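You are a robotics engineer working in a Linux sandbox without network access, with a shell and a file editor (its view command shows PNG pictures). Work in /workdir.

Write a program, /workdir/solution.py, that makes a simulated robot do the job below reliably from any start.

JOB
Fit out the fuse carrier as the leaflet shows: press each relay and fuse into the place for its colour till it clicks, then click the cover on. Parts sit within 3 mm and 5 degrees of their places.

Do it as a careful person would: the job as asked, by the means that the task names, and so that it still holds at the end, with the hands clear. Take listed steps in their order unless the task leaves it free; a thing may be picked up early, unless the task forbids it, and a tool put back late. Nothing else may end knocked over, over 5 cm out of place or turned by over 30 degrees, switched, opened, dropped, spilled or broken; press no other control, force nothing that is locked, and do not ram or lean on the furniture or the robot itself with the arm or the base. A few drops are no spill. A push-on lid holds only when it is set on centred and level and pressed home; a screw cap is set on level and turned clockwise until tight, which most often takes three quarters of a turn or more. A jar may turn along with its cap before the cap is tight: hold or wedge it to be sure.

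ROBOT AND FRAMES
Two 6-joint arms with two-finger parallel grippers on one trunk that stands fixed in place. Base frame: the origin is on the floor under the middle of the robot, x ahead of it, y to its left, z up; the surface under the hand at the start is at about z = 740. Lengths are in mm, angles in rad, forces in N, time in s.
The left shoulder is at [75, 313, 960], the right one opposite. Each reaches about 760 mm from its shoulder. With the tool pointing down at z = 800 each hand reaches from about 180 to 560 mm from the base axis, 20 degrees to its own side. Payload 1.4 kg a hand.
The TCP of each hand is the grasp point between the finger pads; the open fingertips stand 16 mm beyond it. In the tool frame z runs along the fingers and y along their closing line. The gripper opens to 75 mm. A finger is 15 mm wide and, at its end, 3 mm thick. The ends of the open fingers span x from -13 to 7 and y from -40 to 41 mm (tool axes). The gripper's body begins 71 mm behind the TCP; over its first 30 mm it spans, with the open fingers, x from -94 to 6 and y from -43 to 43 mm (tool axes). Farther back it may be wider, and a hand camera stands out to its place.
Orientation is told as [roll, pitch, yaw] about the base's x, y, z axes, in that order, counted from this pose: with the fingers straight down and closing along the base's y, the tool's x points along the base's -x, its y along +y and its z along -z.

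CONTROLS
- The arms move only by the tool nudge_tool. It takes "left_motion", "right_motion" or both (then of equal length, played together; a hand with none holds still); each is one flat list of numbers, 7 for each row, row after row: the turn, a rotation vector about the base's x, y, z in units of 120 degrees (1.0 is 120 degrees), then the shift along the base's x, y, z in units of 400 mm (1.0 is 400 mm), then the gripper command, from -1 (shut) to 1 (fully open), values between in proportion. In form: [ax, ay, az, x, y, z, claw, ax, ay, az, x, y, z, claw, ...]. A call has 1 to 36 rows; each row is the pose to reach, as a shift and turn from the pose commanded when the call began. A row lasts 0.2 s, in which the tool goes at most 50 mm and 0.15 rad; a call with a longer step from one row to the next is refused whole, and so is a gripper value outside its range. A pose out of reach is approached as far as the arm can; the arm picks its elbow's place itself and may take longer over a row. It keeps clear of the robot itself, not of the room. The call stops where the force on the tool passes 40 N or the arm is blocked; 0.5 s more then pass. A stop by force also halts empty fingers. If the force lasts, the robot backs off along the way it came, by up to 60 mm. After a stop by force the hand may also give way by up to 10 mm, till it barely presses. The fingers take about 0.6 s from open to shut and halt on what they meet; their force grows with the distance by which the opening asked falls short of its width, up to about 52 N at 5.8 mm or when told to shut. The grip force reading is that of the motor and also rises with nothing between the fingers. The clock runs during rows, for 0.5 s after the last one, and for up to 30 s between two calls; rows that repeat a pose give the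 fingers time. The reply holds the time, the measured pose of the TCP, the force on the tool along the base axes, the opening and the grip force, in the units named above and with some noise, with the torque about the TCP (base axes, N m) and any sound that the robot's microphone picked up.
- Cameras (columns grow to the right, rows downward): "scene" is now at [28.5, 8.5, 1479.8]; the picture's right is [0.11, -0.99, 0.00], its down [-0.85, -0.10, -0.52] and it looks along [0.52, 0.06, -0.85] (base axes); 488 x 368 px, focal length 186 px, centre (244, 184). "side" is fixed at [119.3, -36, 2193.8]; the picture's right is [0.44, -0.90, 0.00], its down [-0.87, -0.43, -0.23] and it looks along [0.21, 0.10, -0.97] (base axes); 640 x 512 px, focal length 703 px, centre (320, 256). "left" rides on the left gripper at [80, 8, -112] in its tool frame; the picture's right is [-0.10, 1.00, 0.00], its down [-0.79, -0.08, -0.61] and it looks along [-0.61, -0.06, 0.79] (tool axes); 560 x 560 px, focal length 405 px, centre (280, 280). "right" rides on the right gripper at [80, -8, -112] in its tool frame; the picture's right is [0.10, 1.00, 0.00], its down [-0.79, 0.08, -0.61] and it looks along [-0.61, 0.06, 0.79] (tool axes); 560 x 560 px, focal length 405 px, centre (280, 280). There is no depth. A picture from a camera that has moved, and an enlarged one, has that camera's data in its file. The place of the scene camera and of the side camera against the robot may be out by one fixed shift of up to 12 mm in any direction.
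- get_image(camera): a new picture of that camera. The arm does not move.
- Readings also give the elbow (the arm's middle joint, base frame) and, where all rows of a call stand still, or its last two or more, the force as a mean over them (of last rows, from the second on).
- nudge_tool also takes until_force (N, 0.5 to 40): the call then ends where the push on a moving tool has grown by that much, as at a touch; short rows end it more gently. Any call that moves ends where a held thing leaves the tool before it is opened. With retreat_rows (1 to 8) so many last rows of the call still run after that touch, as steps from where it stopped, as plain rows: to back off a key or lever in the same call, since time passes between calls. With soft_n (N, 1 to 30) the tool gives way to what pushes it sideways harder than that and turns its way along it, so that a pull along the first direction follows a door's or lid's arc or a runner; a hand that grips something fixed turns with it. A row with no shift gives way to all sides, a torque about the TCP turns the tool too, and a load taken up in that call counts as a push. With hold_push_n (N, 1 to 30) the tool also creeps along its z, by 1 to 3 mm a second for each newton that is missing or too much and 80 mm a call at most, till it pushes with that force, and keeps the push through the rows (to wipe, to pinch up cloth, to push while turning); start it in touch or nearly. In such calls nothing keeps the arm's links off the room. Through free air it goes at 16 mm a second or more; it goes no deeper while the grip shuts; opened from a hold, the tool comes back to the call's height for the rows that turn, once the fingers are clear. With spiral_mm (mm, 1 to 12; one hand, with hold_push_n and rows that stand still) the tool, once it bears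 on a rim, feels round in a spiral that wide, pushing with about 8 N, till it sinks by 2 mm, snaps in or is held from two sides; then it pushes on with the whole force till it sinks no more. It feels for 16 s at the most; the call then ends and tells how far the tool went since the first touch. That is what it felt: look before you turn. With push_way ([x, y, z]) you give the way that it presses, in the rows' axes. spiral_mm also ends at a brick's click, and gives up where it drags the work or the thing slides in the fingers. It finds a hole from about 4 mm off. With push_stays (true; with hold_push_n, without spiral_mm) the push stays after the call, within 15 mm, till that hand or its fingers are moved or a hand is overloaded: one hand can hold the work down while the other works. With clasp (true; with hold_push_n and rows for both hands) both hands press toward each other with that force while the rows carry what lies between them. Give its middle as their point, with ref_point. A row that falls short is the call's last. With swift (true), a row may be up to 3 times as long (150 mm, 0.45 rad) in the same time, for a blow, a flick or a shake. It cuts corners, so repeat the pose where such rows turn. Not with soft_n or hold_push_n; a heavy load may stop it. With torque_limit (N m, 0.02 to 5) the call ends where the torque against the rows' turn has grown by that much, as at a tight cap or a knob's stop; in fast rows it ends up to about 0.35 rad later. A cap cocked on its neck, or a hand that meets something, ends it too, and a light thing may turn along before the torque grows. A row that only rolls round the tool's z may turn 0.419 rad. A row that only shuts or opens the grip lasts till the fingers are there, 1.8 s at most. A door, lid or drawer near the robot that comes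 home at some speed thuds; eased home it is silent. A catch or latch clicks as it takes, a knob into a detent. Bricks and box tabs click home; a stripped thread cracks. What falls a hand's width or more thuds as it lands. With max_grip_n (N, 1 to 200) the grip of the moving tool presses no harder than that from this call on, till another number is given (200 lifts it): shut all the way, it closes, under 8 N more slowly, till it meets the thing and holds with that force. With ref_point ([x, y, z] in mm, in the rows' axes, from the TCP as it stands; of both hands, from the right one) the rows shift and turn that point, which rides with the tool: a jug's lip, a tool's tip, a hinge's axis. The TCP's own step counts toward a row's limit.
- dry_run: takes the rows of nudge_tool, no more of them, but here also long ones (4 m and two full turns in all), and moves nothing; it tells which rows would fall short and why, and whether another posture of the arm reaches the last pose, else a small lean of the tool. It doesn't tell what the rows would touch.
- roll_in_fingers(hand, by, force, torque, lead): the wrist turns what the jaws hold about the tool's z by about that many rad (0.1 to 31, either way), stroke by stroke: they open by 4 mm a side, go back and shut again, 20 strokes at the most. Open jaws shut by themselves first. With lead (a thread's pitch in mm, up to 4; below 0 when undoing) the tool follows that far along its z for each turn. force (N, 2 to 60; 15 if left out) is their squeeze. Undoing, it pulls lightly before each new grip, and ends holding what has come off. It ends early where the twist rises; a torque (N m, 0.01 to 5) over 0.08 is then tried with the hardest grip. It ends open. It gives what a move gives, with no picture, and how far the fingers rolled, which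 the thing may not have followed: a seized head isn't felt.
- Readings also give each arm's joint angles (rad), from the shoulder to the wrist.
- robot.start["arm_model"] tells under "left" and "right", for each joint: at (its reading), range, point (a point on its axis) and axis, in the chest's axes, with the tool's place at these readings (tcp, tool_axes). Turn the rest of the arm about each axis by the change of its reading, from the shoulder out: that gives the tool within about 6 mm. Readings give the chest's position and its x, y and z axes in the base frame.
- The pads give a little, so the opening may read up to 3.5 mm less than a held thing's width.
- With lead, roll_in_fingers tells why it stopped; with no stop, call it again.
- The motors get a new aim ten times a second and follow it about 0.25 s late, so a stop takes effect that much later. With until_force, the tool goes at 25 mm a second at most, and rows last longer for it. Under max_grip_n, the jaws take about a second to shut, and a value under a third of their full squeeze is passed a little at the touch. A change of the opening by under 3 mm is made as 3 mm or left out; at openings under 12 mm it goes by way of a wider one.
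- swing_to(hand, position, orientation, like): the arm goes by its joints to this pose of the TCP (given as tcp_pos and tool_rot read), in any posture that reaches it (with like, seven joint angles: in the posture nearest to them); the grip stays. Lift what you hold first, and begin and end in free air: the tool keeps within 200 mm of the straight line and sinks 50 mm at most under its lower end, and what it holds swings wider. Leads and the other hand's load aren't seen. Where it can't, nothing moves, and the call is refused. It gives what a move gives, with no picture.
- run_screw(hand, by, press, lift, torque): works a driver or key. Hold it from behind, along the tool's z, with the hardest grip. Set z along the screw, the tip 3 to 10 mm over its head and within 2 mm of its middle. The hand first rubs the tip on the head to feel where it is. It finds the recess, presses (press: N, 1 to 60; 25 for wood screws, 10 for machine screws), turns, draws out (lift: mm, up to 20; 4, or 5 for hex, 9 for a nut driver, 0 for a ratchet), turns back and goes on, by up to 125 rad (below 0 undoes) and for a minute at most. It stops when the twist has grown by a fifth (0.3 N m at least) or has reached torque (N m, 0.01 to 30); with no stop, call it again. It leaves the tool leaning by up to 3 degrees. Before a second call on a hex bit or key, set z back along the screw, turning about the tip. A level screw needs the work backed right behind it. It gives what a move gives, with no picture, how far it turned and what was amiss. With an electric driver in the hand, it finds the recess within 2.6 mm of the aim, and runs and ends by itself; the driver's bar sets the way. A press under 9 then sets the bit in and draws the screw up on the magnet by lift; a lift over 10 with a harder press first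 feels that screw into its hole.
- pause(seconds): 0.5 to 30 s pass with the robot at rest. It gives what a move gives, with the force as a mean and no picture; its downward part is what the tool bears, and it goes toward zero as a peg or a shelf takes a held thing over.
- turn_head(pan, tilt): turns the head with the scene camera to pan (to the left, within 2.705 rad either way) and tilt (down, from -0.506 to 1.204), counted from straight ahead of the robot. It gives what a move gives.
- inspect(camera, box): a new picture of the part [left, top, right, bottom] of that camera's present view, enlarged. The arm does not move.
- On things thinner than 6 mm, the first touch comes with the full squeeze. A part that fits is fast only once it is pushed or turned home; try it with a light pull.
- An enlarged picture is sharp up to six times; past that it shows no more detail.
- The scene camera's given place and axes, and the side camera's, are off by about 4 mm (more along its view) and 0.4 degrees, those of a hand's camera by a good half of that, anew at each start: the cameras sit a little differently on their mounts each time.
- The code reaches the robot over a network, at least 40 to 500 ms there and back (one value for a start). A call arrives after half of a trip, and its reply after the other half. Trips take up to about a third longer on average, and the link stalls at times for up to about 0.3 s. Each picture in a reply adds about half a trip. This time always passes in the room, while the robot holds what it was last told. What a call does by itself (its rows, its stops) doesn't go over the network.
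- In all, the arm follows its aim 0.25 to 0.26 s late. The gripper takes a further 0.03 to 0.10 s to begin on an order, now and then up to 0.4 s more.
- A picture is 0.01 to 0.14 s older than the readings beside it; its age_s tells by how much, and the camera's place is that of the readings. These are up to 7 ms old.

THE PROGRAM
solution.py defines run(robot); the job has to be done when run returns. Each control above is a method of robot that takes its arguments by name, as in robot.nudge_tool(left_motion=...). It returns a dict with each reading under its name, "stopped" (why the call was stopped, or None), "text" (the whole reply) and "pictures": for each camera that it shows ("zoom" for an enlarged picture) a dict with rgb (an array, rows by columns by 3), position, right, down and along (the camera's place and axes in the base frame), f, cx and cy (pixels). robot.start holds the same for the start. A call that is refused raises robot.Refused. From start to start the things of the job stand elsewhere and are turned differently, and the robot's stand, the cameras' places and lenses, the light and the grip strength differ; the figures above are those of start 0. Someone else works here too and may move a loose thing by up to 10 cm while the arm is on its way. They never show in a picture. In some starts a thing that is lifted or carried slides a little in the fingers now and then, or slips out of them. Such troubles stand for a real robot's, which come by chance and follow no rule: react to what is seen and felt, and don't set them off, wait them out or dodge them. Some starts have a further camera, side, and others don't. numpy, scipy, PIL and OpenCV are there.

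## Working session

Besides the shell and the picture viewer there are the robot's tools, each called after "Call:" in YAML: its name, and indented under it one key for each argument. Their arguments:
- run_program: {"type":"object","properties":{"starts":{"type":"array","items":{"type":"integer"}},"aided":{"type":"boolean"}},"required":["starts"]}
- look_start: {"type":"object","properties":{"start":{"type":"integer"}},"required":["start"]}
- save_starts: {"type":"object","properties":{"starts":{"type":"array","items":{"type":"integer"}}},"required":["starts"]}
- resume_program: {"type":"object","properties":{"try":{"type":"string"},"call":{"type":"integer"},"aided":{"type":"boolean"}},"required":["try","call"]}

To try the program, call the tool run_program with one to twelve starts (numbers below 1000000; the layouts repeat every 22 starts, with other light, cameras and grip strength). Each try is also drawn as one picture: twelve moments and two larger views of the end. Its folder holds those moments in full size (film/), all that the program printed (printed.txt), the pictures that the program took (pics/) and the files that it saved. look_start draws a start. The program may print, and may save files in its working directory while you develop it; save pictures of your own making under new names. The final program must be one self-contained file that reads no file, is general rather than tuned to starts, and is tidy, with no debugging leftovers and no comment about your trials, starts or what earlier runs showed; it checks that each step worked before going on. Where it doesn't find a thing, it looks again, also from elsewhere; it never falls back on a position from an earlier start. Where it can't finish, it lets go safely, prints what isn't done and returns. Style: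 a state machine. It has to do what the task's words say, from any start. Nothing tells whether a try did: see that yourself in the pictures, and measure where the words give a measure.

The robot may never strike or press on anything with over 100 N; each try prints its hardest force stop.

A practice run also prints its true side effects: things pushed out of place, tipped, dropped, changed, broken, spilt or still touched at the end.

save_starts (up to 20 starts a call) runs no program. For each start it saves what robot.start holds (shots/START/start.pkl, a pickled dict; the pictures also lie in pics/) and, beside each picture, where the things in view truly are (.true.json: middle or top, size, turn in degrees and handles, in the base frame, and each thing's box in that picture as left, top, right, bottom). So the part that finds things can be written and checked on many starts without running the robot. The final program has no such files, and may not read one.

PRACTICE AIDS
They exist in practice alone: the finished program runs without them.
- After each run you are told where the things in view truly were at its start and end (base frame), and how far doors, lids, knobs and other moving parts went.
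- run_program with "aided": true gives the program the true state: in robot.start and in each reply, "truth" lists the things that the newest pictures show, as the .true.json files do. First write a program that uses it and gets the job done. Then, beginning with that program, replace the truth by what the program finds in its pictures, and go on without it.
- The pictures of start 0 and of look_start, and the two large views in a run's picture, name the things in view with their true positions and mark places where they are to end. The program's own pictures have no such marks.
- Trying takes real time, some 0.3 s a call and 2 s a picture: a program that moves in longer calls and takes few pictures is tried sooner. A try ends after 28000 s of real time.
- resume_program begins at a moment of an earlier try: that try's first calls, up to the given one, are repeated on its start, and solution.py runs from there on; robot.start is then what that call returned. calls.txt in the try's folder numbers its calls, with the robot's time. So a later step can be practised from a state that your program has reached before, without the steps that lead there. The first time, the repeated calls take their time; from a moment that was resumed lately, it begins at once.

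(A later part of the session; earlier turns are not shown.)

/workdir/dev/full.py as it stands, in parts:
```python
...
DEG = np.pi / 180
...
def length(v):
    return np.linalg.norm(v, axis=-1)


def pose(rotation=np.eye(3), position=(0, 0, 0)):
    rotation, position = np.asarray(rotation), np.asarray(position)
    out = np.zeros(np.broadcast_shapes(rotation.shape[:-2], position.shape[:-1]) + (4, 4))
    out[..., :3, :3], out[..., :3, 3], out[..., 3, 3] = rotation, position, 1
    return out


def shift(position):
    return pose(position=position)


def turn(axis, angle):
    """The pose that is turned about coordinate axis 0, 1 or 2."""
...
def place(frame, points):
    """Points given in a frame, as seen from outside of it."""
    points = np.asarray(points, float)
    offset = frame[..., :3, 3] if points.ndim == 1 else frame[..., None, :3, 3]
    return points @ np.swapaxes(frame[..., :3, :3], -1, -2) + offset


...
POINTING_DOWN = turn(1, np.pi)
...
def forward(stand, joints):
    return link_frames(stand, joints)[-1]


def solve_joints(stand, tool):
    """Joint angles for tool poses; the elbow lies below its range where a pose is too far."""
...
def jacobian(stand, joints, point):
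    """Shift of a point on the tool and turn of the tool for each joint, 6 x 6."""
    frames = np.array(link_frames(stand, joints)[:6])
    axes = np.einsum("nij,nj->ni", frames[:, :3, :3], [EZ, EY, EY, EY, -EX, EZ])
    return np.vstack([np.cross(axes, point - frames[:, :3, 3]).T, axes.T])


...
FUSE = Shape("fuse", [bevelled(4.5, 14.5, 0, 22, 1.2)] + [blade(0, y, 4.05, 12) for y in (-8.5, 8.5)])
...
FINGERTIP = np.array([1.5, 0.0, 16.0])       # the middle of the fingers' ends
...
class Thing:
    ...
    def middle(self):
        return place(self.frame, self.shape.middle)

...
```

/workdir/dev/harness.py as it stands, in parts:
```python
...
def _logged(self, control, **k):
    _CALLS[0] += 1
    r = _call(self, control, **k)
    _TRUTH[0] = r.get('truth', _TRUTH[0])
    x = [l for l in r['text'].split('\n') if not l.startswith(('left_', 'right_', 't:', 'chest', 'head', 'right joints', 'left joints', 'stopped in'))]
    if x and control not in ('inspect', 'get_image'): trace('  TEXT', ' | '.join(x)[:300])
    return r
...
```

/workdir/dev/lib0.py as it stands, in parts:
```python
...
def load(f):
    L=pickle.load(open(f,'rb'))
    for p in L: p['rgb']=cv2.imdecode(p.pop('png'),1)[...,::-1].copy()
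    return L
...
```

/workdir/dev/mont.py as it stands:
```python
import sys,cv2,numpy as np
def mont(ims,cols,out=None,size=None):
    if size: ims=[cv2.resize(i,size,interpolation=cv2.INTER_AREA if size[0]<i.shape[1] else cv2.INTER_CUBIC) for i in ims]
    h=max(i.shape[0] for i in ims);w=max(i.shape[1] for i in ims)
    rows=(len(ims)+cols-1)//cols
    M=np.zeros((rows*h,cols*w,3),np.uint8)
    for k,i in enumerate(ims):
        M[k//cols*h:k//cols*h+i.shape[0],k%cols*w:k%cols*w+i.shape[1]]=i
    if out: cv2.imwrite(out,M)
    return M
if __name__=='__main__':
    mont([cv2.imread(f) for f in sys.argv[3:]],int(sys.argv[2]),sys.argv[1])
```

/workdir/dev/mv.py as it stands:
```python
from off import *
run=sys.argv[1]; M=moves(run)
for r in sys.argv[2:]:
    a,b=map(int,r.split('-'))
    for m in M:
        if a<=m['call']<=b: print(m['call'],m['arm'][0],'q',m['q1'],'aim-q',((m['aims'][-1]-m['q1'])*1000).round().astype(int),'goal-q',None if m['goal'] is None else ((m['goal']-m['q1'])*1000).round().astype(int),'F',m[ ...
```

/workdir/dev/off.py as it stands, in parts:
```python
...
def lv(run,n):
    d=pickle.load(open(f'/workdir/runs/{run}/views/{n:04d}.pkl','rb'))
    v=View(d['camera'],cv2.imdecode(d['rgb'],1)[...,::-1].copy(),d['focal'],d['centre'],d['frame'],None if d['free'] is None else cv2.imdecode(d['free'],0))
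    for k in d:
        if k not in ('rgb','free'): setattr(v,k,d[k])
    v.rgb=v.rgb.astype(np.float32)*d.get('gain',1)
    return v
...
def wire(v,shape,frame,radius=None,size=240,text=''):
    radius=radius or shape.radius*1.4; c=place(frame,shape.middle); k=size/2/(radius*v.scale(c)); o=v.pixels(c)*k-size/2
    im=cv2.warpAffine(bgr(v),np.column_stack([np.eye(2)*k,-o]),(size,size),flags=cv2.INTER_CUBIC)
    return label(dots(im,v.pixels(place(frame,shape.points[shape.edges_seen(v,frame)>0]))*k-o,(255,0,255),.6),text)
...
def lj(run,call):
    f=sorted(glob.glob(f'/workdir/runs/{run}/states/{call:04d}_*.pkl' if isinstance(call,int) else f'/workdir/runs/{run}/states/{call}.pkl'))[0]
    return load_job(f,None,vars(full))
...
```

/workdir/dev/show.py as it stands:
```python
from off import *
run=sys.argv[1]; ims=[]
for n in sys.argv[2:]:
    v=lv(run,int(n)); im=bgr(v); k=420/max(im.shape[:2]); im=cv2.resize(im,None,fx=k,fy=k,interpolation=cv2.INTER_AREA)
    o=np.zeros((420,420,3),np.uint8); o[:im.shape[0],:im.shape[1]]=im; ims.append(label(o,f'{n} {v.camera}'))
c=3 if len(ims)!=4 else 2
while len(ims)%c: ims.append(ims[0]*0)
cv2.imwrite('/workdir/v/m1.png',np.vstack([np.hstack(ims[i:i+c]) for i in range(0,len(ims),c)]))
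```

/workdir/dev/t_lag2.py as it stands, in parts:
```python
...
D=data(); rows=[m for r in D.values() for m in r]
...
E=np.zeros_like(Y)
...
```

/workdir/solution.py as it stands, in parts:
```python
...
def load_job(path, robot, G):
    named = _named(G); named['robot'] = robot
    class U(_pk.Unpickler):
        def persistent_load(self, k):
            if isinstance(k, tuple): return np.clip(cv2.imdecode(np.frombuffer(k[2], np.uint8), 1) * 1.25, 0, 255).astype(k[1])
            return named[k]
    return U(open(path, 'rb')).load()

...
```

```bash
cd /workdir && cat > dev/t_lag3.py <<'E'
from off import *
rows=[]
for f in sorted(glob.glob('/workdir/runs/024_start10/states/*'))[::2]:
    j=load_job(f,None,vars(full)); r=j.rig.reply
    for a in j.rig.arms[:1]:
        ja=np.delete(r[a.name+'_joint angles'],2); 
        T=shift(r[a.name+'_tcp_pos'])@pose(Rotation.from_euler('xyz',r[a.name+'_tool_rot']).as_matrix())@POINTING_DOWN
        rows.append(np.r_[ja,solve_joints(a.drawn_stand,T),a.joints])
R=np.array(rows); np.set_printoptions(precision=4); print(r['left_joint angles'],r['left_tcp_pos'],r['left_tool_rot'],R[-1])
R[:,4]-=np.pi/2
for s in (1,-1): print((R[:,4]*s-R[:,10]).std())
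np.set_printoptions(precision=1)
d=(R[:,6:12]-R[:,:6])*1e3; print(d.mean(0),d.std(0)); print(np.corrcoef(d[:,1:4].T))
c=abs(R[:,12:]-R[:,6:12]).max(1)>1e-6; d=(R[c,12:]-R[c,:6])*1e3; print(c.sum(),d.mean(0),d.std(0))
for r in R[np.argsort(R[:,2])][:40:4]: print(r[2].round(2),(r[6:12]-r[:6])*1e3,(r[12:]-r[:6])*1e3)
E
python dev/t_lag3.py
```

```text
[0.284, 1.035, 0.0, 0.93, 0.997, 0.92, -1.292] [546.3, 88.3, 825.6] [0.01, -0.672, -1.64] [ 0.284   1.035   0.93    0.997   0.92   -1.292  -0.2828  1.0384  0.9234  1.0005 -0.6513  1.293  -0.2831  1.0352  0.9297  0.9948 -0.6503  1.2934]
0.0009507841679955205
0.4507102133790471
[ 919.8    0.8   -1.5    0.7    0.3 -210.8] [1791.     1.2    1.5    1.3    1.  1356.8]
[[ 1.  -0.8  0.5]
 [-0.8  1.  -0.7]
 [ 0.5 -0.7  1. ]]
19 [-1077.2     0.1     0.1    -1.     -0.1   240.4] [ 960.2    1.4    2.     1.7    1.  2261.7]
0.89 [ 287.2    3.2   -4.2    4.    -1.4 3738.7] [ 286.7    2.6   -3.4    0.8   -1.6 3739.9]
0.94 [  520.8     1.1    -1.4    -0.1    -1.5 -2275.5] [  519.2     2.4    -3.6     1.3    -1.9 -2276. ]
1.01 [ -630.7     1.6    -4.      3.4    -1.3 -2759.2] [ -630.7     1.6    -4.      3.4    -1.3 -2759.2]
1.24 [-598.4    0.1   -0.5    0.4   -1.1 -388.3] [-598.7    1.2   -0.4   -1.    -0.5 -388.8]
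1.37 [-575.5    1.1   -2.5    1.2   -1.5 -395.7] [-575.5    1.1   -2.5    1.2   -1.5 -395.7]
1.54 [-1702.4     0.     -1.5     1.2     0.4  2244.8] [-1702.4    -0.3    -0.2    -1.7     1.3  2246.9]
1.58 [-1981.1    -0.7     1.7    -3.2     0.7 -3052.3] [-1982.3    -0.5     1.5    -2.8    -0.  -3052.4]
1.6 [-1999.6     0.6    -0.7    -0.1    -0.5 -3043.1] [-1999.6     0.6    -0.7    -0.1    -0.5 -3043.1]
1.64 [-1912.1    -0.5    -1.1     2.5     0.4 -3337.9] [-1912.1    -0.5    -1.1     2.5     0.4 -3337.9]
1.74 [-1186.3    -0.8    -0.4     1.2     0.6  2151. ] [-1186.3    -0.8    -0.4     1.2     0.6  2151. ]
```

```bash
cd /workdir && sed -i '/^for j in (1,2,3)/,$d' dev/t_lag2.py && cat >> dev/t_lag2.py <<'E'
P=np.array([m['parts'][:,0]+m['parts'][:,1]*m['way'] for m in rows])*1e3
def tip(m,e):
    T=forward(m['S'],m['q1']); return turn(2,-m['q1'][0])[:3,:3]@(jacobian(m['S'],m['q1'],place(T,FINGERTIP))[:3]@e/1e3)
ok=OK[:,1:4].all(1)&~F; mask=np.array([0,1,1,1,0,0])
for name,R in (('global',E),('filter',Y-P)):
    t=np.array([tip(m,e*mask) for m,e,o in zip(rows,R,ok) if o]); print(name,len(t),'radial,vertical',t.mean(0)[[0,2]],t.std(0)[[0,2]],np.percentile(abs(t),95,axis=0)[[0,2]])
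    o2=OK[:,[0,4,5]].all(1)&~F; t=np.array([tip(m,e*(1-mask)) for m,e,o in zip(rows,R,o2) if o]); print('   lateral',len(t),t.std(0)[1],np.percentile(abs(t),95,axis=0)[1])
i=0
for k,r in D.items():
    s=slice(i,i+len(r)); i+=len(r); print(k[0][4:],k[1][0],[round((E[s,j]*W[s,j])[OK[s,j]].mean(),1) for j in range(6)],[round((E[s,j])[OK[s,j]].mean(),1) for j in range(6)])
# stuck joints: lag beyond kinetic friction, moved or not
for j in range(6):
    pull=np.array([m['aims'][-1][j]-m['q0'][j] for m in rows])*1e3; fr=np.array([3.3,0,5.5,6,5.5,4.8])[j]+(6+8.5*L[:,1])*(j==1); ex=abs(pull)-fr; free=np.array([length(m['force'])<3.2 and m['z']>770 for m in rows])&~F
    print(j+1,[(b,round(np.mean((dQ[:,j]*np.sign(pull))[free&(abs(ex-b)<1)]*1e3),1),round(np.std((dQ[:,j]*np.sign(pull))[free&(abs(ex-b)<1)]*1e3),1)) for b in (-2,0,2,4,6,8,10,14)])
E
python dev/t_lag2.py | sed 's/np.float64//g;s/[(]\([-0-9.]*\)[)]/\1/g' | tail -26
```

```text
global 501 radial,vertical [0.25 0.28] [1.52 1.85] [1.99 2.71]
   lateral 155 1.1750512606569572 1.3603857665035142
filter 501 radial,vertical [-0.02  0.23] [1.93 2.24] [3.36 4.16]
   lateral 155 1.7009403592056611 2.8836586449852546
start1 l [0.4, -0.1, -0.1, -1.3, -0.2, -0.1] [1.6, 1.3, -1.0, 1.2, -0.9, 0.6]
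start1 r [-0.4, -0.1, -1.1, -0.2, 0.7, 0.9] [-0.6, 0.6, -1.4, -0.3, 0.0, -0.5]
start2 l [0.4, -1.4, -0.7, 0.7, -1.2, 1.2] [1.2, 0.8, -0.9, 0.6, 0.4, 0.8]
start2 r [-0.5, 0.2, 0.0, 0.2, 0.6, -1.0] [-0.7, 0.5, -1.3, 0.3, 0.9, -2.1]
start5 l [0.7, -0.1, -0.1, -0.5, 1.1, -1.1] [1.5, -0.7, 0.5, -0.0, -0.3, 1.5]
start5 r [1.1, 0.2, 0.2, -0.2, -0.0, -0.1] [-0.2, -1.5, 2.2, -1.9, 0.3, 0.0]
start6 l [-0.5, 0.3, 0.0, -1.1, -0.5, -0.3] [-0.1, 0.2, 0.6, -0.1, 0.4, 0.8]
start6 r [-0.0, -0.2, -0.2, 0.5, -0.2, 0.3] [0.1, 0.3, -1.6, 2.0, -0.3, -0.5]
start5 l [-0.1, 0.6, 0.1, 0.7, 0.7, -1.2] [0.6, 1.0, -0.1, -1.2, -0.6, 0.1]
start5 r [0.2, 0.3, 0.2, -0.5, -0.8, -0.6] [-0.4, 0.0, 0.2, -0.4, -1.0, -1.1]
start6 l [-0.4, 0.9, 1.0, 0.4, 0.3, -0.8] [-0.7, 0.6, -0.5, -0.3, 0.2, -0.2]
start6 r [0.5, 0.9, -0.2, 0.2, -0.4, -0.1] [-0.5, 0.5, -0.8, -0.0, 0.4, -1.4]
start9 l [-2.1, -0.3, -0.2, -0.7, 0.7, -1.0] [-1.0, -1.0, 0.1, 2.4, 0.5, 0.2]
start9 r [0.6, -0.4, 0.2, -0.0, -0.8, -0.3] [-0.9, 0.2, 0.5, -1.0, 0.6, -0.4]
start10 l [-0.1, -0.1, 1.1, 0.5, -0.1, 1.7] [-0.0, -0.8, 1.3, -1.0, 0.2, 0.5]
start10 r [0.5, -0.8, -0.7, 1.4, 1.4, 2.0] [-0.2, -1.3, 0.9, -0.0, -0.4, -0.2]
1 [(-2, 0.8, 1.3), (0, 1.7, 1.4), (2, 2.8, 1.4), (4, 3.6, 1.5), (6, 5.2, 1.3), (8, 7.9, 1.4), (10, 10.0, 1.7), (14, 12.9, 1.1)]
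2 [(-2, 2.3, 2.2), (0, 2.6, 2.5), (2, 3.5, 2.6), (4, 4.5, 3.8), (6, 6.6, 4.2), (8, 6.8, 4.4), (10, 12.2, 4.0), (14, 12.8, 4.1)]
3 [(-2, 1.9, 4.1), (0, 4.7, 4.6), (2, 2.8, 4.0), (4, 5.8, 5.6), (6, 6.1, 4.1), (8, 7.5, 4.4), (10, 9.0, 4.4), (14, 15.3, 6.9)]
4 [(-2, 2.6, 3.9), (0, 2.9, 5.0), (2, 5.8, 4.2), (4, 6.6, 5.5), (6, 8.4, 6.7), (8, 9.4, 5.4), (10, 13.7, 7.1), (14, 14.3, 4.7)]
5 [(-2, 1.3, 1.7), (0, 2.0, 2.0), (2, 2.6, 2.2), (4, 3.8, 2.6), (6, 4.6, 2.8), (8, 6.9, 3.1), (10, 7.9, 3.2), (14, 12.4, 2.8)]
6 [(-2, 0.9, 1.9), (0, 2.1, 1.8), (2, 3.0, 2.0), (4, 4.6, 2.5), (6, 5.5, 2.5), (8, 7.3, 3.1), (10, 8.3, 2.7), (14, 10.5, 2.8)]
```

```bash
cd /workdir && dev/lg 024_start6 408 428 | cut -c1-150; dev/lg 024_start6 543 606 | grep -v STATE | cut -c1-150; dev/lg 024_start9 362 370 | cut -c1-150; dev/lg 024_start10 915 975 | grep -E "reach|held|put|handover"| cut -c1-150
```

```text
c409 v102 522s STATE DECIDE F1 t=714
c410 v103 522s   hold right 8.10 0.67 0.74 0.60 [-0.86 0.25 1.3 -0.31 0.12 0.07]
c410 v103 522s   held [0] [-37.44] [0.9] [ 0.2 -1.16 8.31] 1.02
c410 v103 522s STATE SET_IN F1 t=714
c413 v104 527s   hold right 8.10 0.72 0.80 0.61 [ 1.55 -0.2 -2.75 -0.03 3.32 -0.03]
c415 v105 529s   settle [0.69 0.34 0.62]
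c416 v105 530s   landed 0.56 [ 1.6 -0.14 11.44] [0.1 1.1 5.5]
c417 v105 532s   borne 0.62 [ 1.34 0.1 11.38] [0.7 2.1 3.7]
c419 v106 534s   hold right 8.10 0.74 0.81 0.61 [ 0.38 -0.05 -0.52 0.02 0.19 -0.06]
c421 v107 535s   settle [ 0.52 1.61 -0.69]
c422 v107 536s   settle [ 0.22 -0.14 2.25]
c423 v107 538s   landed 3.69 [-0.92 0.65 8.31] [-0.8 1.3 3.5]
c423 v107 538s STATE PRESS F1 t=733
c424 v107 542s   push 22.00 0 [ 0.15 -0.75 8.51 -0.75 -0.62 0.5 ] [-2.3 -1. 7.3]
c425 v107 547s   push 32.00 0 [ 1.15 0.45 8.4 -0.52 -0.46 0. ] [-2.4 -0.9 3.1]
c426 v107 550s   TEXT stops so far: 1, the hardest at 43 N
c426 v107 550s   stopped right stopped in row 16 (right hand): the force on the tool passed its limit at 43 N (the readings are from after the stop); 
c426 v107 550s   push 42.00 0 [-0.87 1.49 4.35 0.55 -1.58 -0.22] [-4.7 -3.6 2.8]
c427 v108 551s   hold right 8.10 0.73 0.81 0.61 [-0.1 0.02 0.11 0.03 0.04 -0.12]
c428 v109 552s SETBACK the part has caught beside its place
c428 v109 552s STATE RECOVER F1 t=747
c543 v138 710s   reach left yellow [715.73 83.6 744.27] 0.00 [-112.16]
c544 v138 713s   TEXT stops so far: 3, the hardest at 44 N
c545 v139 714s   seen 0.81 0.88 0.95 [ 0.46 3.63 0.04 -0.05 -0.61 0.15] -0.00
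c546 v139 715s   TEXT stops so far: 3, the hardest at 44 N
c547 v139 716s   TEXT stops so far: 3, the hardest at 44 N
c548 v139 718s   TEXT stops so far: 3, the hardest at 44 N
c549 v139 719s   TEXT stops so far: 3, the hardest at 44 N
c550 v139 721s   TEXT stops so far: 3, the hardest at 44 N
c563 v141 725s gone fuse yellow [680.4 118.95 744.27] 0.05 0.01 1.00
c563 v141 732s   reach left yellow [691.1 85.4 754.27] 0.00 [-100.41]
c564 v141 736s   TEXT stops so far: 3, the hardest at 44 N
c565 v142 737s   seen 0.80 0.94 1.00 [ 0.04 1.48 -0.02 0.34 -0.1 0. ] -0.08
c566 v142 738s   TEXT stops so far: 3, the hardest at 44 N
c567 v142 738s   TEXT stops so far: 3, the hardest at 44 N
c568 v142 740s   TEXT stops so far: 3, the hardest at 44 N
c569 v142 740s   TEXT stops so far: 3, the hardest at 44 N
c570 v142 743s   TEXT stops so far: 3, the hardest at 44 N
c583 v144 747s gone fuse yellow [678.6 107.05 754.27] 0.20 0.15 1.00
c583 v144 753s   reach left yellow [691.16 88. 744.27] 0.00 [-99.41]
c584 v144 758s   TEXT stops so far: 3, the hardest at 44 N
c585 v145 758s   seen 0.81 0.92 1.00 [-0.01 3.12 -0.11 0.05 -0.59 -0.2 ] -0.19
c586 v145 759s   TEXT stops so far: 3, the hardest at 44 N
c587 v145 760s   TEXT stops so far: 3, the hardest at 44 N
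c588 v145 761s   TEXT stops so far: 3, the hardest at 44 N
c589 v145 762s   TEXT stops so far: 3, the hardest at 44 N
c590 v145 764s   TEXT stops so far: 3, the hardest at 44 N
c603 v147 769s gone fuse yellow [678.63 109.67 744.27] 0.15 0.16 1.00
c603 v147 775s   reach left yellow [691.34 88.05 744.27] 0.00 [-99.12]
c604 v147 780s   TEXT stops so far: 3, the hardest at 44 N
c605 v148 780s   seen 0.80 0.92 0.95 [-0.24 1.52 -0.23 0.08 -0.54 -0.11] -0.30
c606 v148 781s   TEXT stops so far: 3, the hardest at 44 N
c362 v99 410s STATE APPROACH F2 t=540
c362 v99 410s   reach left yellow [634.76 10.71 745.08] 41.00 [52.5]
c364 v100 413s   seen 0.77 0.94 0.95 [10.24 5.12 1.91 -0.18 -0.81 0.36] 1.75
c364 v100 414s   reach left yellow [645.23 15.81 745.08] 0.00 [-40.54]
c366 v101 416s   seen 0.79 0.98 1.00 [-10.77 -5.13 -0.6 -0.51 -0.14 -0.63] -0.67
c366 v101 417s   reach left yellow [634.45 10.44 745.08] 41.00 [52.5]
c368 v102 419s   seen 0.78 0.94 1.00 [10.63 2.8 2.17 -0.21 -0.88 0.53] 2.00
c368 v102 419s   reach left yellow [645.34 13.24 745.08] 0.00 [-40.41]
c370 v103 422s   seen 0.81 0.98 1.00 [-10.82 -2.65 -0.63 -0.24 -0.05 -0.63] -0.67
c370 v103 422s SETBACK the thing's pose stays unclear
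c370 v103 422s STATE RECOVER F2 t=564
c917 v182 964s   reach right orange [355.64 13.76 744.43] 41.00 [90.]
c919 v183 968s   reach right orange [354. 13.91 754.43] 21.00 [90.]
c926 v185 974s   held [0] [110.05] [0.72] [ 0.09 -13.4 23.04] inf
c926 v185 974s   handover inf [inf inf inf]
c926 v185 974s   put down 8.29 9.00
c931 v185 985s   reach right orange [340. -10. 754.43] 21.00 [90.]
c933 v186 986s   reach right orange [306.01 -22.13 754.43] 21.00 [90.]
c943 v188 994s   held [0] [89.8] [0.8] [ 0.37 -3.73 6.93] inf
c943 v188 995s   handover inf [inf inf inf]
c943 v188 995s   put down 8.26 9.00
c948 v188 1000s   reach right orange [340. -10. 754.43] 21.00 [90.]
c958 v190 1008s   held [0] [90.55] [0.95] [ 0.37 -2.21 9.99] inf
c958 v190 1008s   handover inf [inf inf inf]
c958 v190 1008s   put down 8.27 9.00
c963 v190 1016s   reach right orange [340. -10. 754.43] 21.00 [90.]
c973 v192 1023s   held [0] [90.15] [1.] [ 0.36 -4.86 10.94] inf
c973 v192 1023s   handover inf [inf inf inf]
c973 v192 1024s   put down 8.27 9.00
```

```bash
cd /workdir && sed -i "s/'stopped in'))/'stopped in', 'stops so far'))/" dev/harness.py && sed -i 's/|  examined"/|  examined|stops so far"/' dev/lg; dev/lg 024_start6 429 530 | grep -E "landed|borne|push|held|no click" | cut -c1-110; echo; for r in 024_start5 024_start6 024_start9 024_start10 019_start1 019_start2; do awk '/  held/{h=$5" "$6} /STATE PRESS /{s=$6} /  push .* 1 \[/{print s,h,$7,$8,$9,$10}' runs/$r/log.txt | grep ^F | tr '\n' ';'; echo; done; python dev/mv.py 024_start6 586-589; python dev/show.py 024_start6 106 107 145
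```

```text
c430 v110 554s   held [0] [-41.03] [0.95] [0.01 1.96 6.99] 1.10
c438 v112 563s   landed 0.45 [ 0.32 -0.1 11.55] [-1.5 -0.3 4.8]
c439 v112 564s   borne 1.23 [ 1.03 -0.78 10.77] [-2.4 0. 5.8]
c446 v114 572s   landed 3.27 [-0.53 -0.61 8.73] [0.2 0. 0.3]
c447 v114 576s   push 22.00 0 [ 1.85 -1.04 8.63 -1.35 -0.65 0.21] [-1.4 1. 5.9]
c448 v114 581s   push 32.00 0 [ 1.57 -1.31 8.63 -0.99 -0.61 -0.02] [-0.3 1. 6.1]
c449 v114 585s   push 42.00 0 [ 0.36 -0.25 3.59 -1.99 -1.05 0.29] [-3.6 -3.2 1.4]
c453 v117 588s   held [0] [-41.91] [0.94] [0.01 2.25 7.19] 1.07
c460 v119 596s   landed 1.33 [ 0.8 0.78 10.67] [-0.5 -0.2 0.6]
c461 v119 598s   borne 0.67 [ 1.47 1.37 11.33] [-1.4 0. 3.7]
c468 v121 605s   landed 2.74 [-0.63 -1.74 9.26] [-0.9 -0.5 1.1]
c469 v121 609s   push 22.00 0 [ 2.87 1.35 8.66 -0.74 -1.05 0.23] [-0.4 0. 0. ]
c470 v121 614s   push 32.00 0 [ 2.67 1.02 8.98 -0.3 -1.05 0.28] [-1.3 0.6 5.7]
c471 v121 618s   push 42.00 0 [ 1.5 2.65 4.93 -0.71 -1.19 -0.04] [-4.7 -3. 0.2]
c494 v126 647s   held [1] [82.34] [0.46] [-3.39 0.01 8.73] inf
c509 v130 672s   held [0] [-29.76] [0.87] [-0.38 0.7 8.78] 0.65
c515 v132 680s   landed 0.56 [ 1.78 0.47 11.44] [ 0.7 -0.4 0.5]
c516 v132 682s   borne 0.23 [ 3.06 -0.28 11.77] [-0.5 0.4 0.2]
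c523 v134 689s   landed 1.61 [-0.88 0.64 10.39] [-0.3 0.2 0.5]
c524 v134 691s   borne 4.96 [-0.26 0.04 7.04] [-2.2 0.9 3.3]
c525 v134 696s   push 22.00 1 [ 0.55 0.22 -0.48 0.1 -0.2 0.01] [-1.3 -0.1 3.7]

F1 [0] [-29.58] [-0.96 1.25 -0.7 0.5;F2 [0] [-22.25] [-0.47 0.15 -0.05 -0.08;F3 [0] [-22.51] [-0.41 0.69 -0.19 -0.14;F4 [0] [-22.64] [-0.27 -0.26 -0.08 -0.06;
F1 [0] [-29.76] [ 0.55 0.22 -0.48;F3 [0] [-37.72] [-0.23 -0.19 -0.77 0.07;F4 [0] [-30.04] [ 0.19 -1.84 -0.68;
F1 [0] [-29.63] [-1.07 0.05 0.49 -0.28;F3 [0] [-22.75] [ 0.32 -0.81 0.14;F4 [0] [-21.67] [ 0.39 -1.03 0.66;
F1 [0] [-22.49] [ 0. 0.11 -0.27;F2 [0] [-22.12] [ 0.49 0.7 -2.13;F3 [0] [-22.36] [-0.06 0.39 0.09 -0.15;
F1 [0] [-29.99] [-0.76 -0.13 0.24 -0.32;F2 [0] [-30.62] [-0.67 -0.83 0.42 -0.23;
F1 [0] [-15.53] [ 0.09 0.78 -0.24;F2 [0] [-14.98] [ 0.22 0.13 0.06;
586 l q [-0.32  1.16  1.14  0.01 -0.28  1.43] aim-q [ -2   0  14 -11 -10   0] goal-q [ -3  -1   5 -14   2  -2] F [-2  0  1] 0.0
587 l q [-0.32  1.18  1.14 -0.02 -0.28  1.43] aim-q [ -2   1  15 -21  -2   1] goal-q [ 0  1  1  0 -3  0] F [-2  1  0] 0.0
588 l q [-0.3   1.12  1.28 -0.08 -0.3   1.45] aim-q [  7 -12  32  20 -13  -2] goal-q [  1 -11   3 -15  -4  -2] F [-1  0  3] 0.0
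589 l q [-0.3   1.06  1.28 -0.01 -0.29  1.45] aim-q [  1 -35  21  -5  -4   4] goal-q [  3 -10   7   4  -2  -3] F [ 0  0 -1] 0.0
```

View /workdir/v/m1.png

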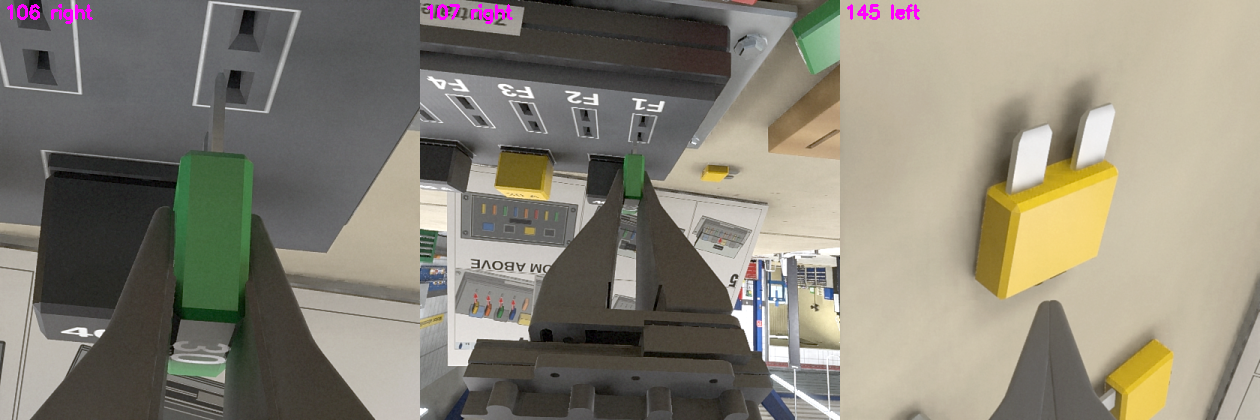

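```bash
cd /workdir && cat > dev/t2.py <<'E'
from off import *
run='024_start6'; j=lj(run,423); ims=[]
for n in (103,104,108,116,123,131,136):
    v=lv(run,n); a=v.arms['right']
    if a['hold'] is None: F=j.seen
    else: F=a['tool']@a['hold']
    m=place(F,FUSE.middle); t=min(v.truth,key=lambda t:length(np.array(t['centre'])-m))
    print(n,v.call,'est',m,'tilt',(F[:2,2]/DEG),'truth',t['centre'],t['yaw'],t['tilt'],t['foot_top_z'])
    if n in (103,108,131): ims.append(wire(v,FUSE,F,26,420,n))
mont(ims,3,'/workdir/v/m1.png')
E
python dev/t2.py; grep "no click" runs/024_start6/log.txt
```

```text
103 410 est [462.96 243.44 800.97] tilt [  5.59 -45.18] truth [471.0, 243.0, 798.0] 122.0 53 [781.0, 815.0]
104 413 est [545.31  24.83 812.27] tilt [ 0.24 -0.03] truth [549.0, 25.0, 811.0] 79.0 0 [794.0, 828.0]
108 427 est [545.37  25.24 798.92] tilt [-1.45  0.2 ] truth [554.0, 24.0, 798.0] 79.0 6 [779.0, 816.0]
116 451 est [544.98  25.66 799.34] tilt [-0.58  2.01] truth [553.0, 25.0, 798.0] 78.0 6 [779.0, 816.0]
123 473 est [545.06  25.28 799.04] tilt [-0.67  1.29] truth [553.0, 24.0, 798.0] 78.0 6 [779.0, 816.0]
131 512 est [543.87  23.58 791.41] tilt [0.   0.02] truth [550.0, 20.0, 808.0] 79.0 0 [791.0, 826.0]
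136 529 est [543.87  23.58 791.41] tilt [0.   0.02] truth [549.0, 23.0, 785.0] 79.0 0 [768.0, 802.0]
c428 v109 552s   no click 0.55
c451 v116 586s   no click 0.86
c473 v123 619s   no click 0.88
```

View /workdir/v/m1.png

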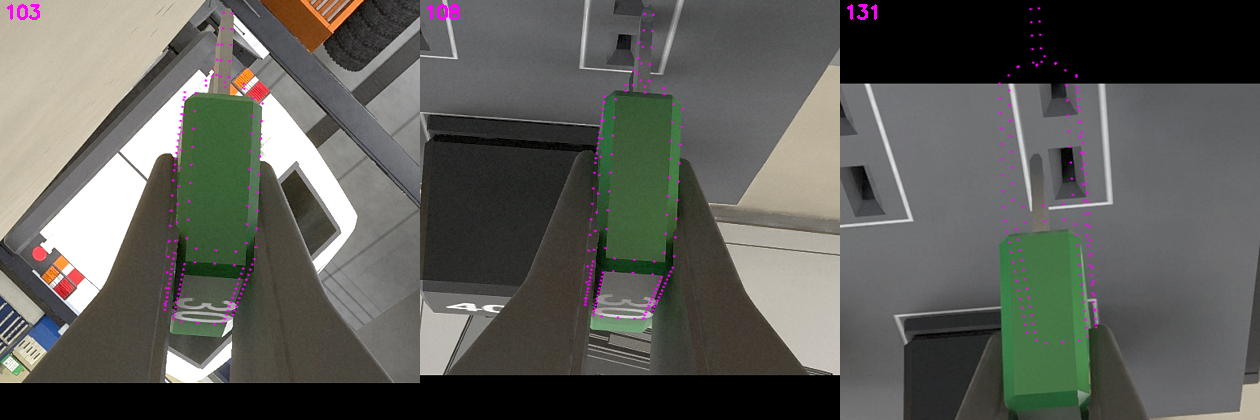

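```bash
cd /workdir && cat > dev/t2.py <<'E'
from off import *
import json
for run in ('024_start5','024_start6','024_start9'):
    for f in sorted(glob.glob(f'/workdir/runs/{run}/states/*DRAG*'))[:6]:
        j=load_job(f,None,vars(full)); c=int(f.split('/')[-1][:4]); g=[x for x in sorted(glob.glob(f'/workdir/runs/{run}/states/*APPROACH*')) if int(x.split('/')[-1][:4])>c][0]; k=load_job(g,None,vars(full))
        T=j.seen@j.reach.grip; t0=j.scene.overview; 
        after=min([t for t in k.scene.things if t.colour==j.thing.colour],key=lambda t:length(t.middle-j.thing.middle))
        print(run,c,j.thing.shape.name,j.thing.middle.round(),'up in tool',T[2,:3],'plan',(j.reach.frame-j.thing.frame)[:2,3].round(),'did',(after.middle-j.thing.middle).round())
d=[]
for s in range(22):
    P={}
    for f in glob.glob(f'/workdir/shots/{s}/**/*.true.json',recursive=True):
        t=json.load(open(f)); t=t if isinstance(t,list) else t['things']
        for x in t:
            if x['name'] in('blade fuse','relay','fuse cover'): P[tuple(x['centre'][:2])]=x['name']
    d+=[(round(min(np.hypot(p[0]-60,p[1]-y) for y in (300,-300))),s,n[-5:],p) for p,n in P.items()]
print(sorted(d)[::-1][:16])
E
python dev/t2.py
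```

```text
024_start5 201 relay [ 623. -128.  752.] up in tool [-0.19 -0.43 -0.88] plan [-13. -47.] did [ -8. -32.   0.]
024_start5 221 relay [ 616. -161.  752.] up in tool [-0.19 -0.43 -0.88] plan [ -7. -23.] did [ -8. -11.   0.]
024_start5 375 fuse [632. -63. 744.] up in tool [-0.02  0.53 -0.85] plan [-17. -17.] did [-17. -17.   0.]
024_start5 413 fuse [502. 135. 744.] up in tool [-0.15 -0.02 -0.99] plan [-135.   34.] did [-41.   6.  -0.]
024_start5 433 fuse [460. 144. 744.] up in tool [-0.08 -0.02 -1.  ] plan [-90.  -2.] did [-76.  -2.   0.]
024_start6 545 fuse [716.  87. 744.] up in tool [-0.3   0.69 -0.66] plan [-36.  32.] did [-25.  -2.  10.]
024_start6 565 fuse [691.  87. 754.] up in tool [-0.3   0.68 -0.67] plan [-13.  20.] did [ -0.   1. -10.]
024_start6 585 fuse [691.  91. 744.] up in tool [-0.3   0.69 -0.66] plan [-13.  19.] did [ 0. -3.  0.]
024_start6 605 fuse [691.  90. 744.] up in tool [-0.3   0.69 -0.66] plan [-12.  20.] did [ 0. -1.  0.]
024_start6 625 fuse [691.  90. 744.] up in tool [-0.3   0.68 -0.67] plan [-12.  20.] did [-0. -1.  0.]
024_start6 645 fuse [691.  93. 744.] up in tool [-0.3   0.68 -0.67] plan [-13.  19.] did [-0. -3.  0.]
024_start9 579 fuse [625. 275. 745.] up in tool [-0.16  0.38 -0.91] plan [-8. 21.] did [-8.  7.  0.]
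[(727, 3, 'relay', (751.0, -75.0)), (707, 6, ' fuse', (706.0, -13.0)), (704, 10, 'cover', (764.0, -322.0)), (702, 16, 'cover', (760.0, -352.0)), (694, 6, ' fuse', (721.0, 88.0)), (685, 7, 'cover', (744.0, -341.0)), (683, 7, ' fuse', (677.0, -6.0)), (682, 0, 'cover', (733.0, -187.0)), (677, 21, 'cover', (728.0, -408.0)), (676, 13, 'cover', (708.0, -108.0)), (667, 16, ' fuse', (674.0, 39.0)), (665, 20, 'cover', (724.0, -266.0)), (665, 14, ' fuse', (677.0, 52.0)), (659, 17, ' fuse', (656.0, 19.0)), (658, 8, ' fuse', (700.0, 147.0)), (656, 9, ' fuse', (644.0, 1.0))]
```

```bash
cd /workdir && awk '{c=substr($1,2)+0} c>=385 && c<=395' runs/024_start5/log.txt | cut -c1-130; awk '{c=substr($1,2)+0} c>=1046 && c<=1054' runs/024_start10/log.txt | cut -c1-130;  dev/lg 024_start9 108 142 | grep -E "landed|borne|hold|held|settle|push" | cut -c1-110; python dev/show.py 024_start5 $(grep "^c395 .*SETBACK" runs/024_start5/log.txt | cut -d' ' -f2 | tr -d v); cp v/m1.png v/m2.png; python dev/show.py 024_start10 $(grep "^c1054 .*SETBACK" runs/024_start10/log.txt | cut -d' ' -f2 | tr -d v); python -c "
import cv2,numpy as np
cv2.imwrite('v/m1.png',np.hstack([cv2.imread(f'v/m{i}.png')[:,:420] for i in (2,1)]))"
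```

```text
c393 v97 454s   no fuse green [616.91 -72.45 744.29] 55.20 0.80 0.94 0.72
c393 v97 454s STATE APPROACH F1 t=656
c393 v97 455s   reach right green [614.59 -80.75 744.29] 41.00 [60.]
c393 v97 455s   path right 1 -4.00
c395 v98 459s   examined -0.76 0.19 0.45 0.06
c395 v98 459s SETBACK the thing isn't where it was
c395 v98 459s STATE RECOVER F1 t=668
c1047 v205 1103s   path right 1 -11.42
c1048 v205 1107s STATE DECIDE F4 t=1589
c1049 v206 1107s   hold left 28.00 0.90 0.96 0.79 [ 0.13 -0.34 -0.45 -0.04 -0.15 0.25]
c1049 v206 1107s   held [1] [-37.51] [0.43] [ 0.08 -0.37 10.2 ] 1.50
c1049 v206 1107s STATE SET_IN F4 t=1589
c1049 v206 1107s   path right 1 -11.50
c1050 v206 1108s   path left 2 -9.40
c1053 v207 1114s   hold left 28.00 0.88 0.96 0.79 [ 0.02 0. -0.17 -0.05 -0.67 -0.09]
c1054 v208 1115s   carrier left 29 74 [ 3.1 1.02 -0.6 -0.02 -0.02 0. ]
c1054 v208 1115s SETBACK the hand's camera doesn't make out the carrier
c1054 v208 1115s STATE RECOVER F4 t=1598
c1054 v208 1115s STATE FINISH F4 t=1598
c1054 v208 1115s   put down 8.27 9.00
c1054 v208 1115s   path right 1 -11.50
c108 v38 135s   settle [-1.43 0.04 0.55]
c113 v39 141s   hold left 23.00 0.81 0.96 0.84 [-0.08 -0.11 0.02 0.06 -0.04 -0.24]
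c113 v39 141s   held [1] [-29.36] [0.93] [ 1.02 -0.07 13.42] 1.08
c116 v40 146s   hold left 23.00 0.80 0.92 0.84 [-0.04 -0. -0.01 -0.01 -0.11 0.06]
c118 v41 148s   settle [-0.53 -0.63 -1.38]
c119 v41 149s   landed 0.24 [ 0.16 -1.87 10.86] [ 1.7 -0.6 1.7]
c120 v41 150s   borne 1.49 [-0.18 -0.79 9.61] [0.2 0.4 0.8]
c122 v42 152s   hold left 23.00 0.81 0.91 0.84 [ 0.08 0.01 -0.1 -0.01 0.05 -0.04]
c124 v43 154s   settle [ 0.17 0.59 -1.08]
c125 v43 155s   landed 0.50 [ 1.08 -0.15 10.6 ] [0.3 0. 1.5]
c126 v43 156s   borne 1.97 [0.48 0.04 9.13] [-1.6 0.8 2.4]
c128 v44 158s   hold left 23.00 0.81 0.92 0.84 [-0.04 0. 0.04 -0.02 0.01 0.03]
c130 v45 160s   settle [ 0.35 -1.12 1.77]
c131 v45 161s   settle [-0.82 0.61 -2.73]
c132 v45 162s   settle [-0.26 0.12 2.5 ]
c133 v45 163s   landed 1.55 [ 0.13 -0.37 9.55] [ 1.7 -0.2 4. ]
c134 v45 165s   borne 2.44 [-0.52 -0.57 8.66] [-1.7 1. 3.3]
c136 v46 166s   hold left 23.00 0.81 0.91 0.84 [ 0.05 -0. -0.09 0.02 0.04 -0. ]
c138 v47 168s   settle [ 5.09 -2.43 4.36]
c139 v47 169s   settle [-1.44 1.04 -3.7 ]
c140 v47 170s   settle [0.09 0.18 2.82]
c141 v47 171s   landed 2.56 [1.96 0.05 8.54] [-2.5 0.8 -1.4]
c142 v47 176s   push 22.00 1 [ 3. -1.14 0.3 -0.3 -0.24 0.09] [1.5 1. 1.2]
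```

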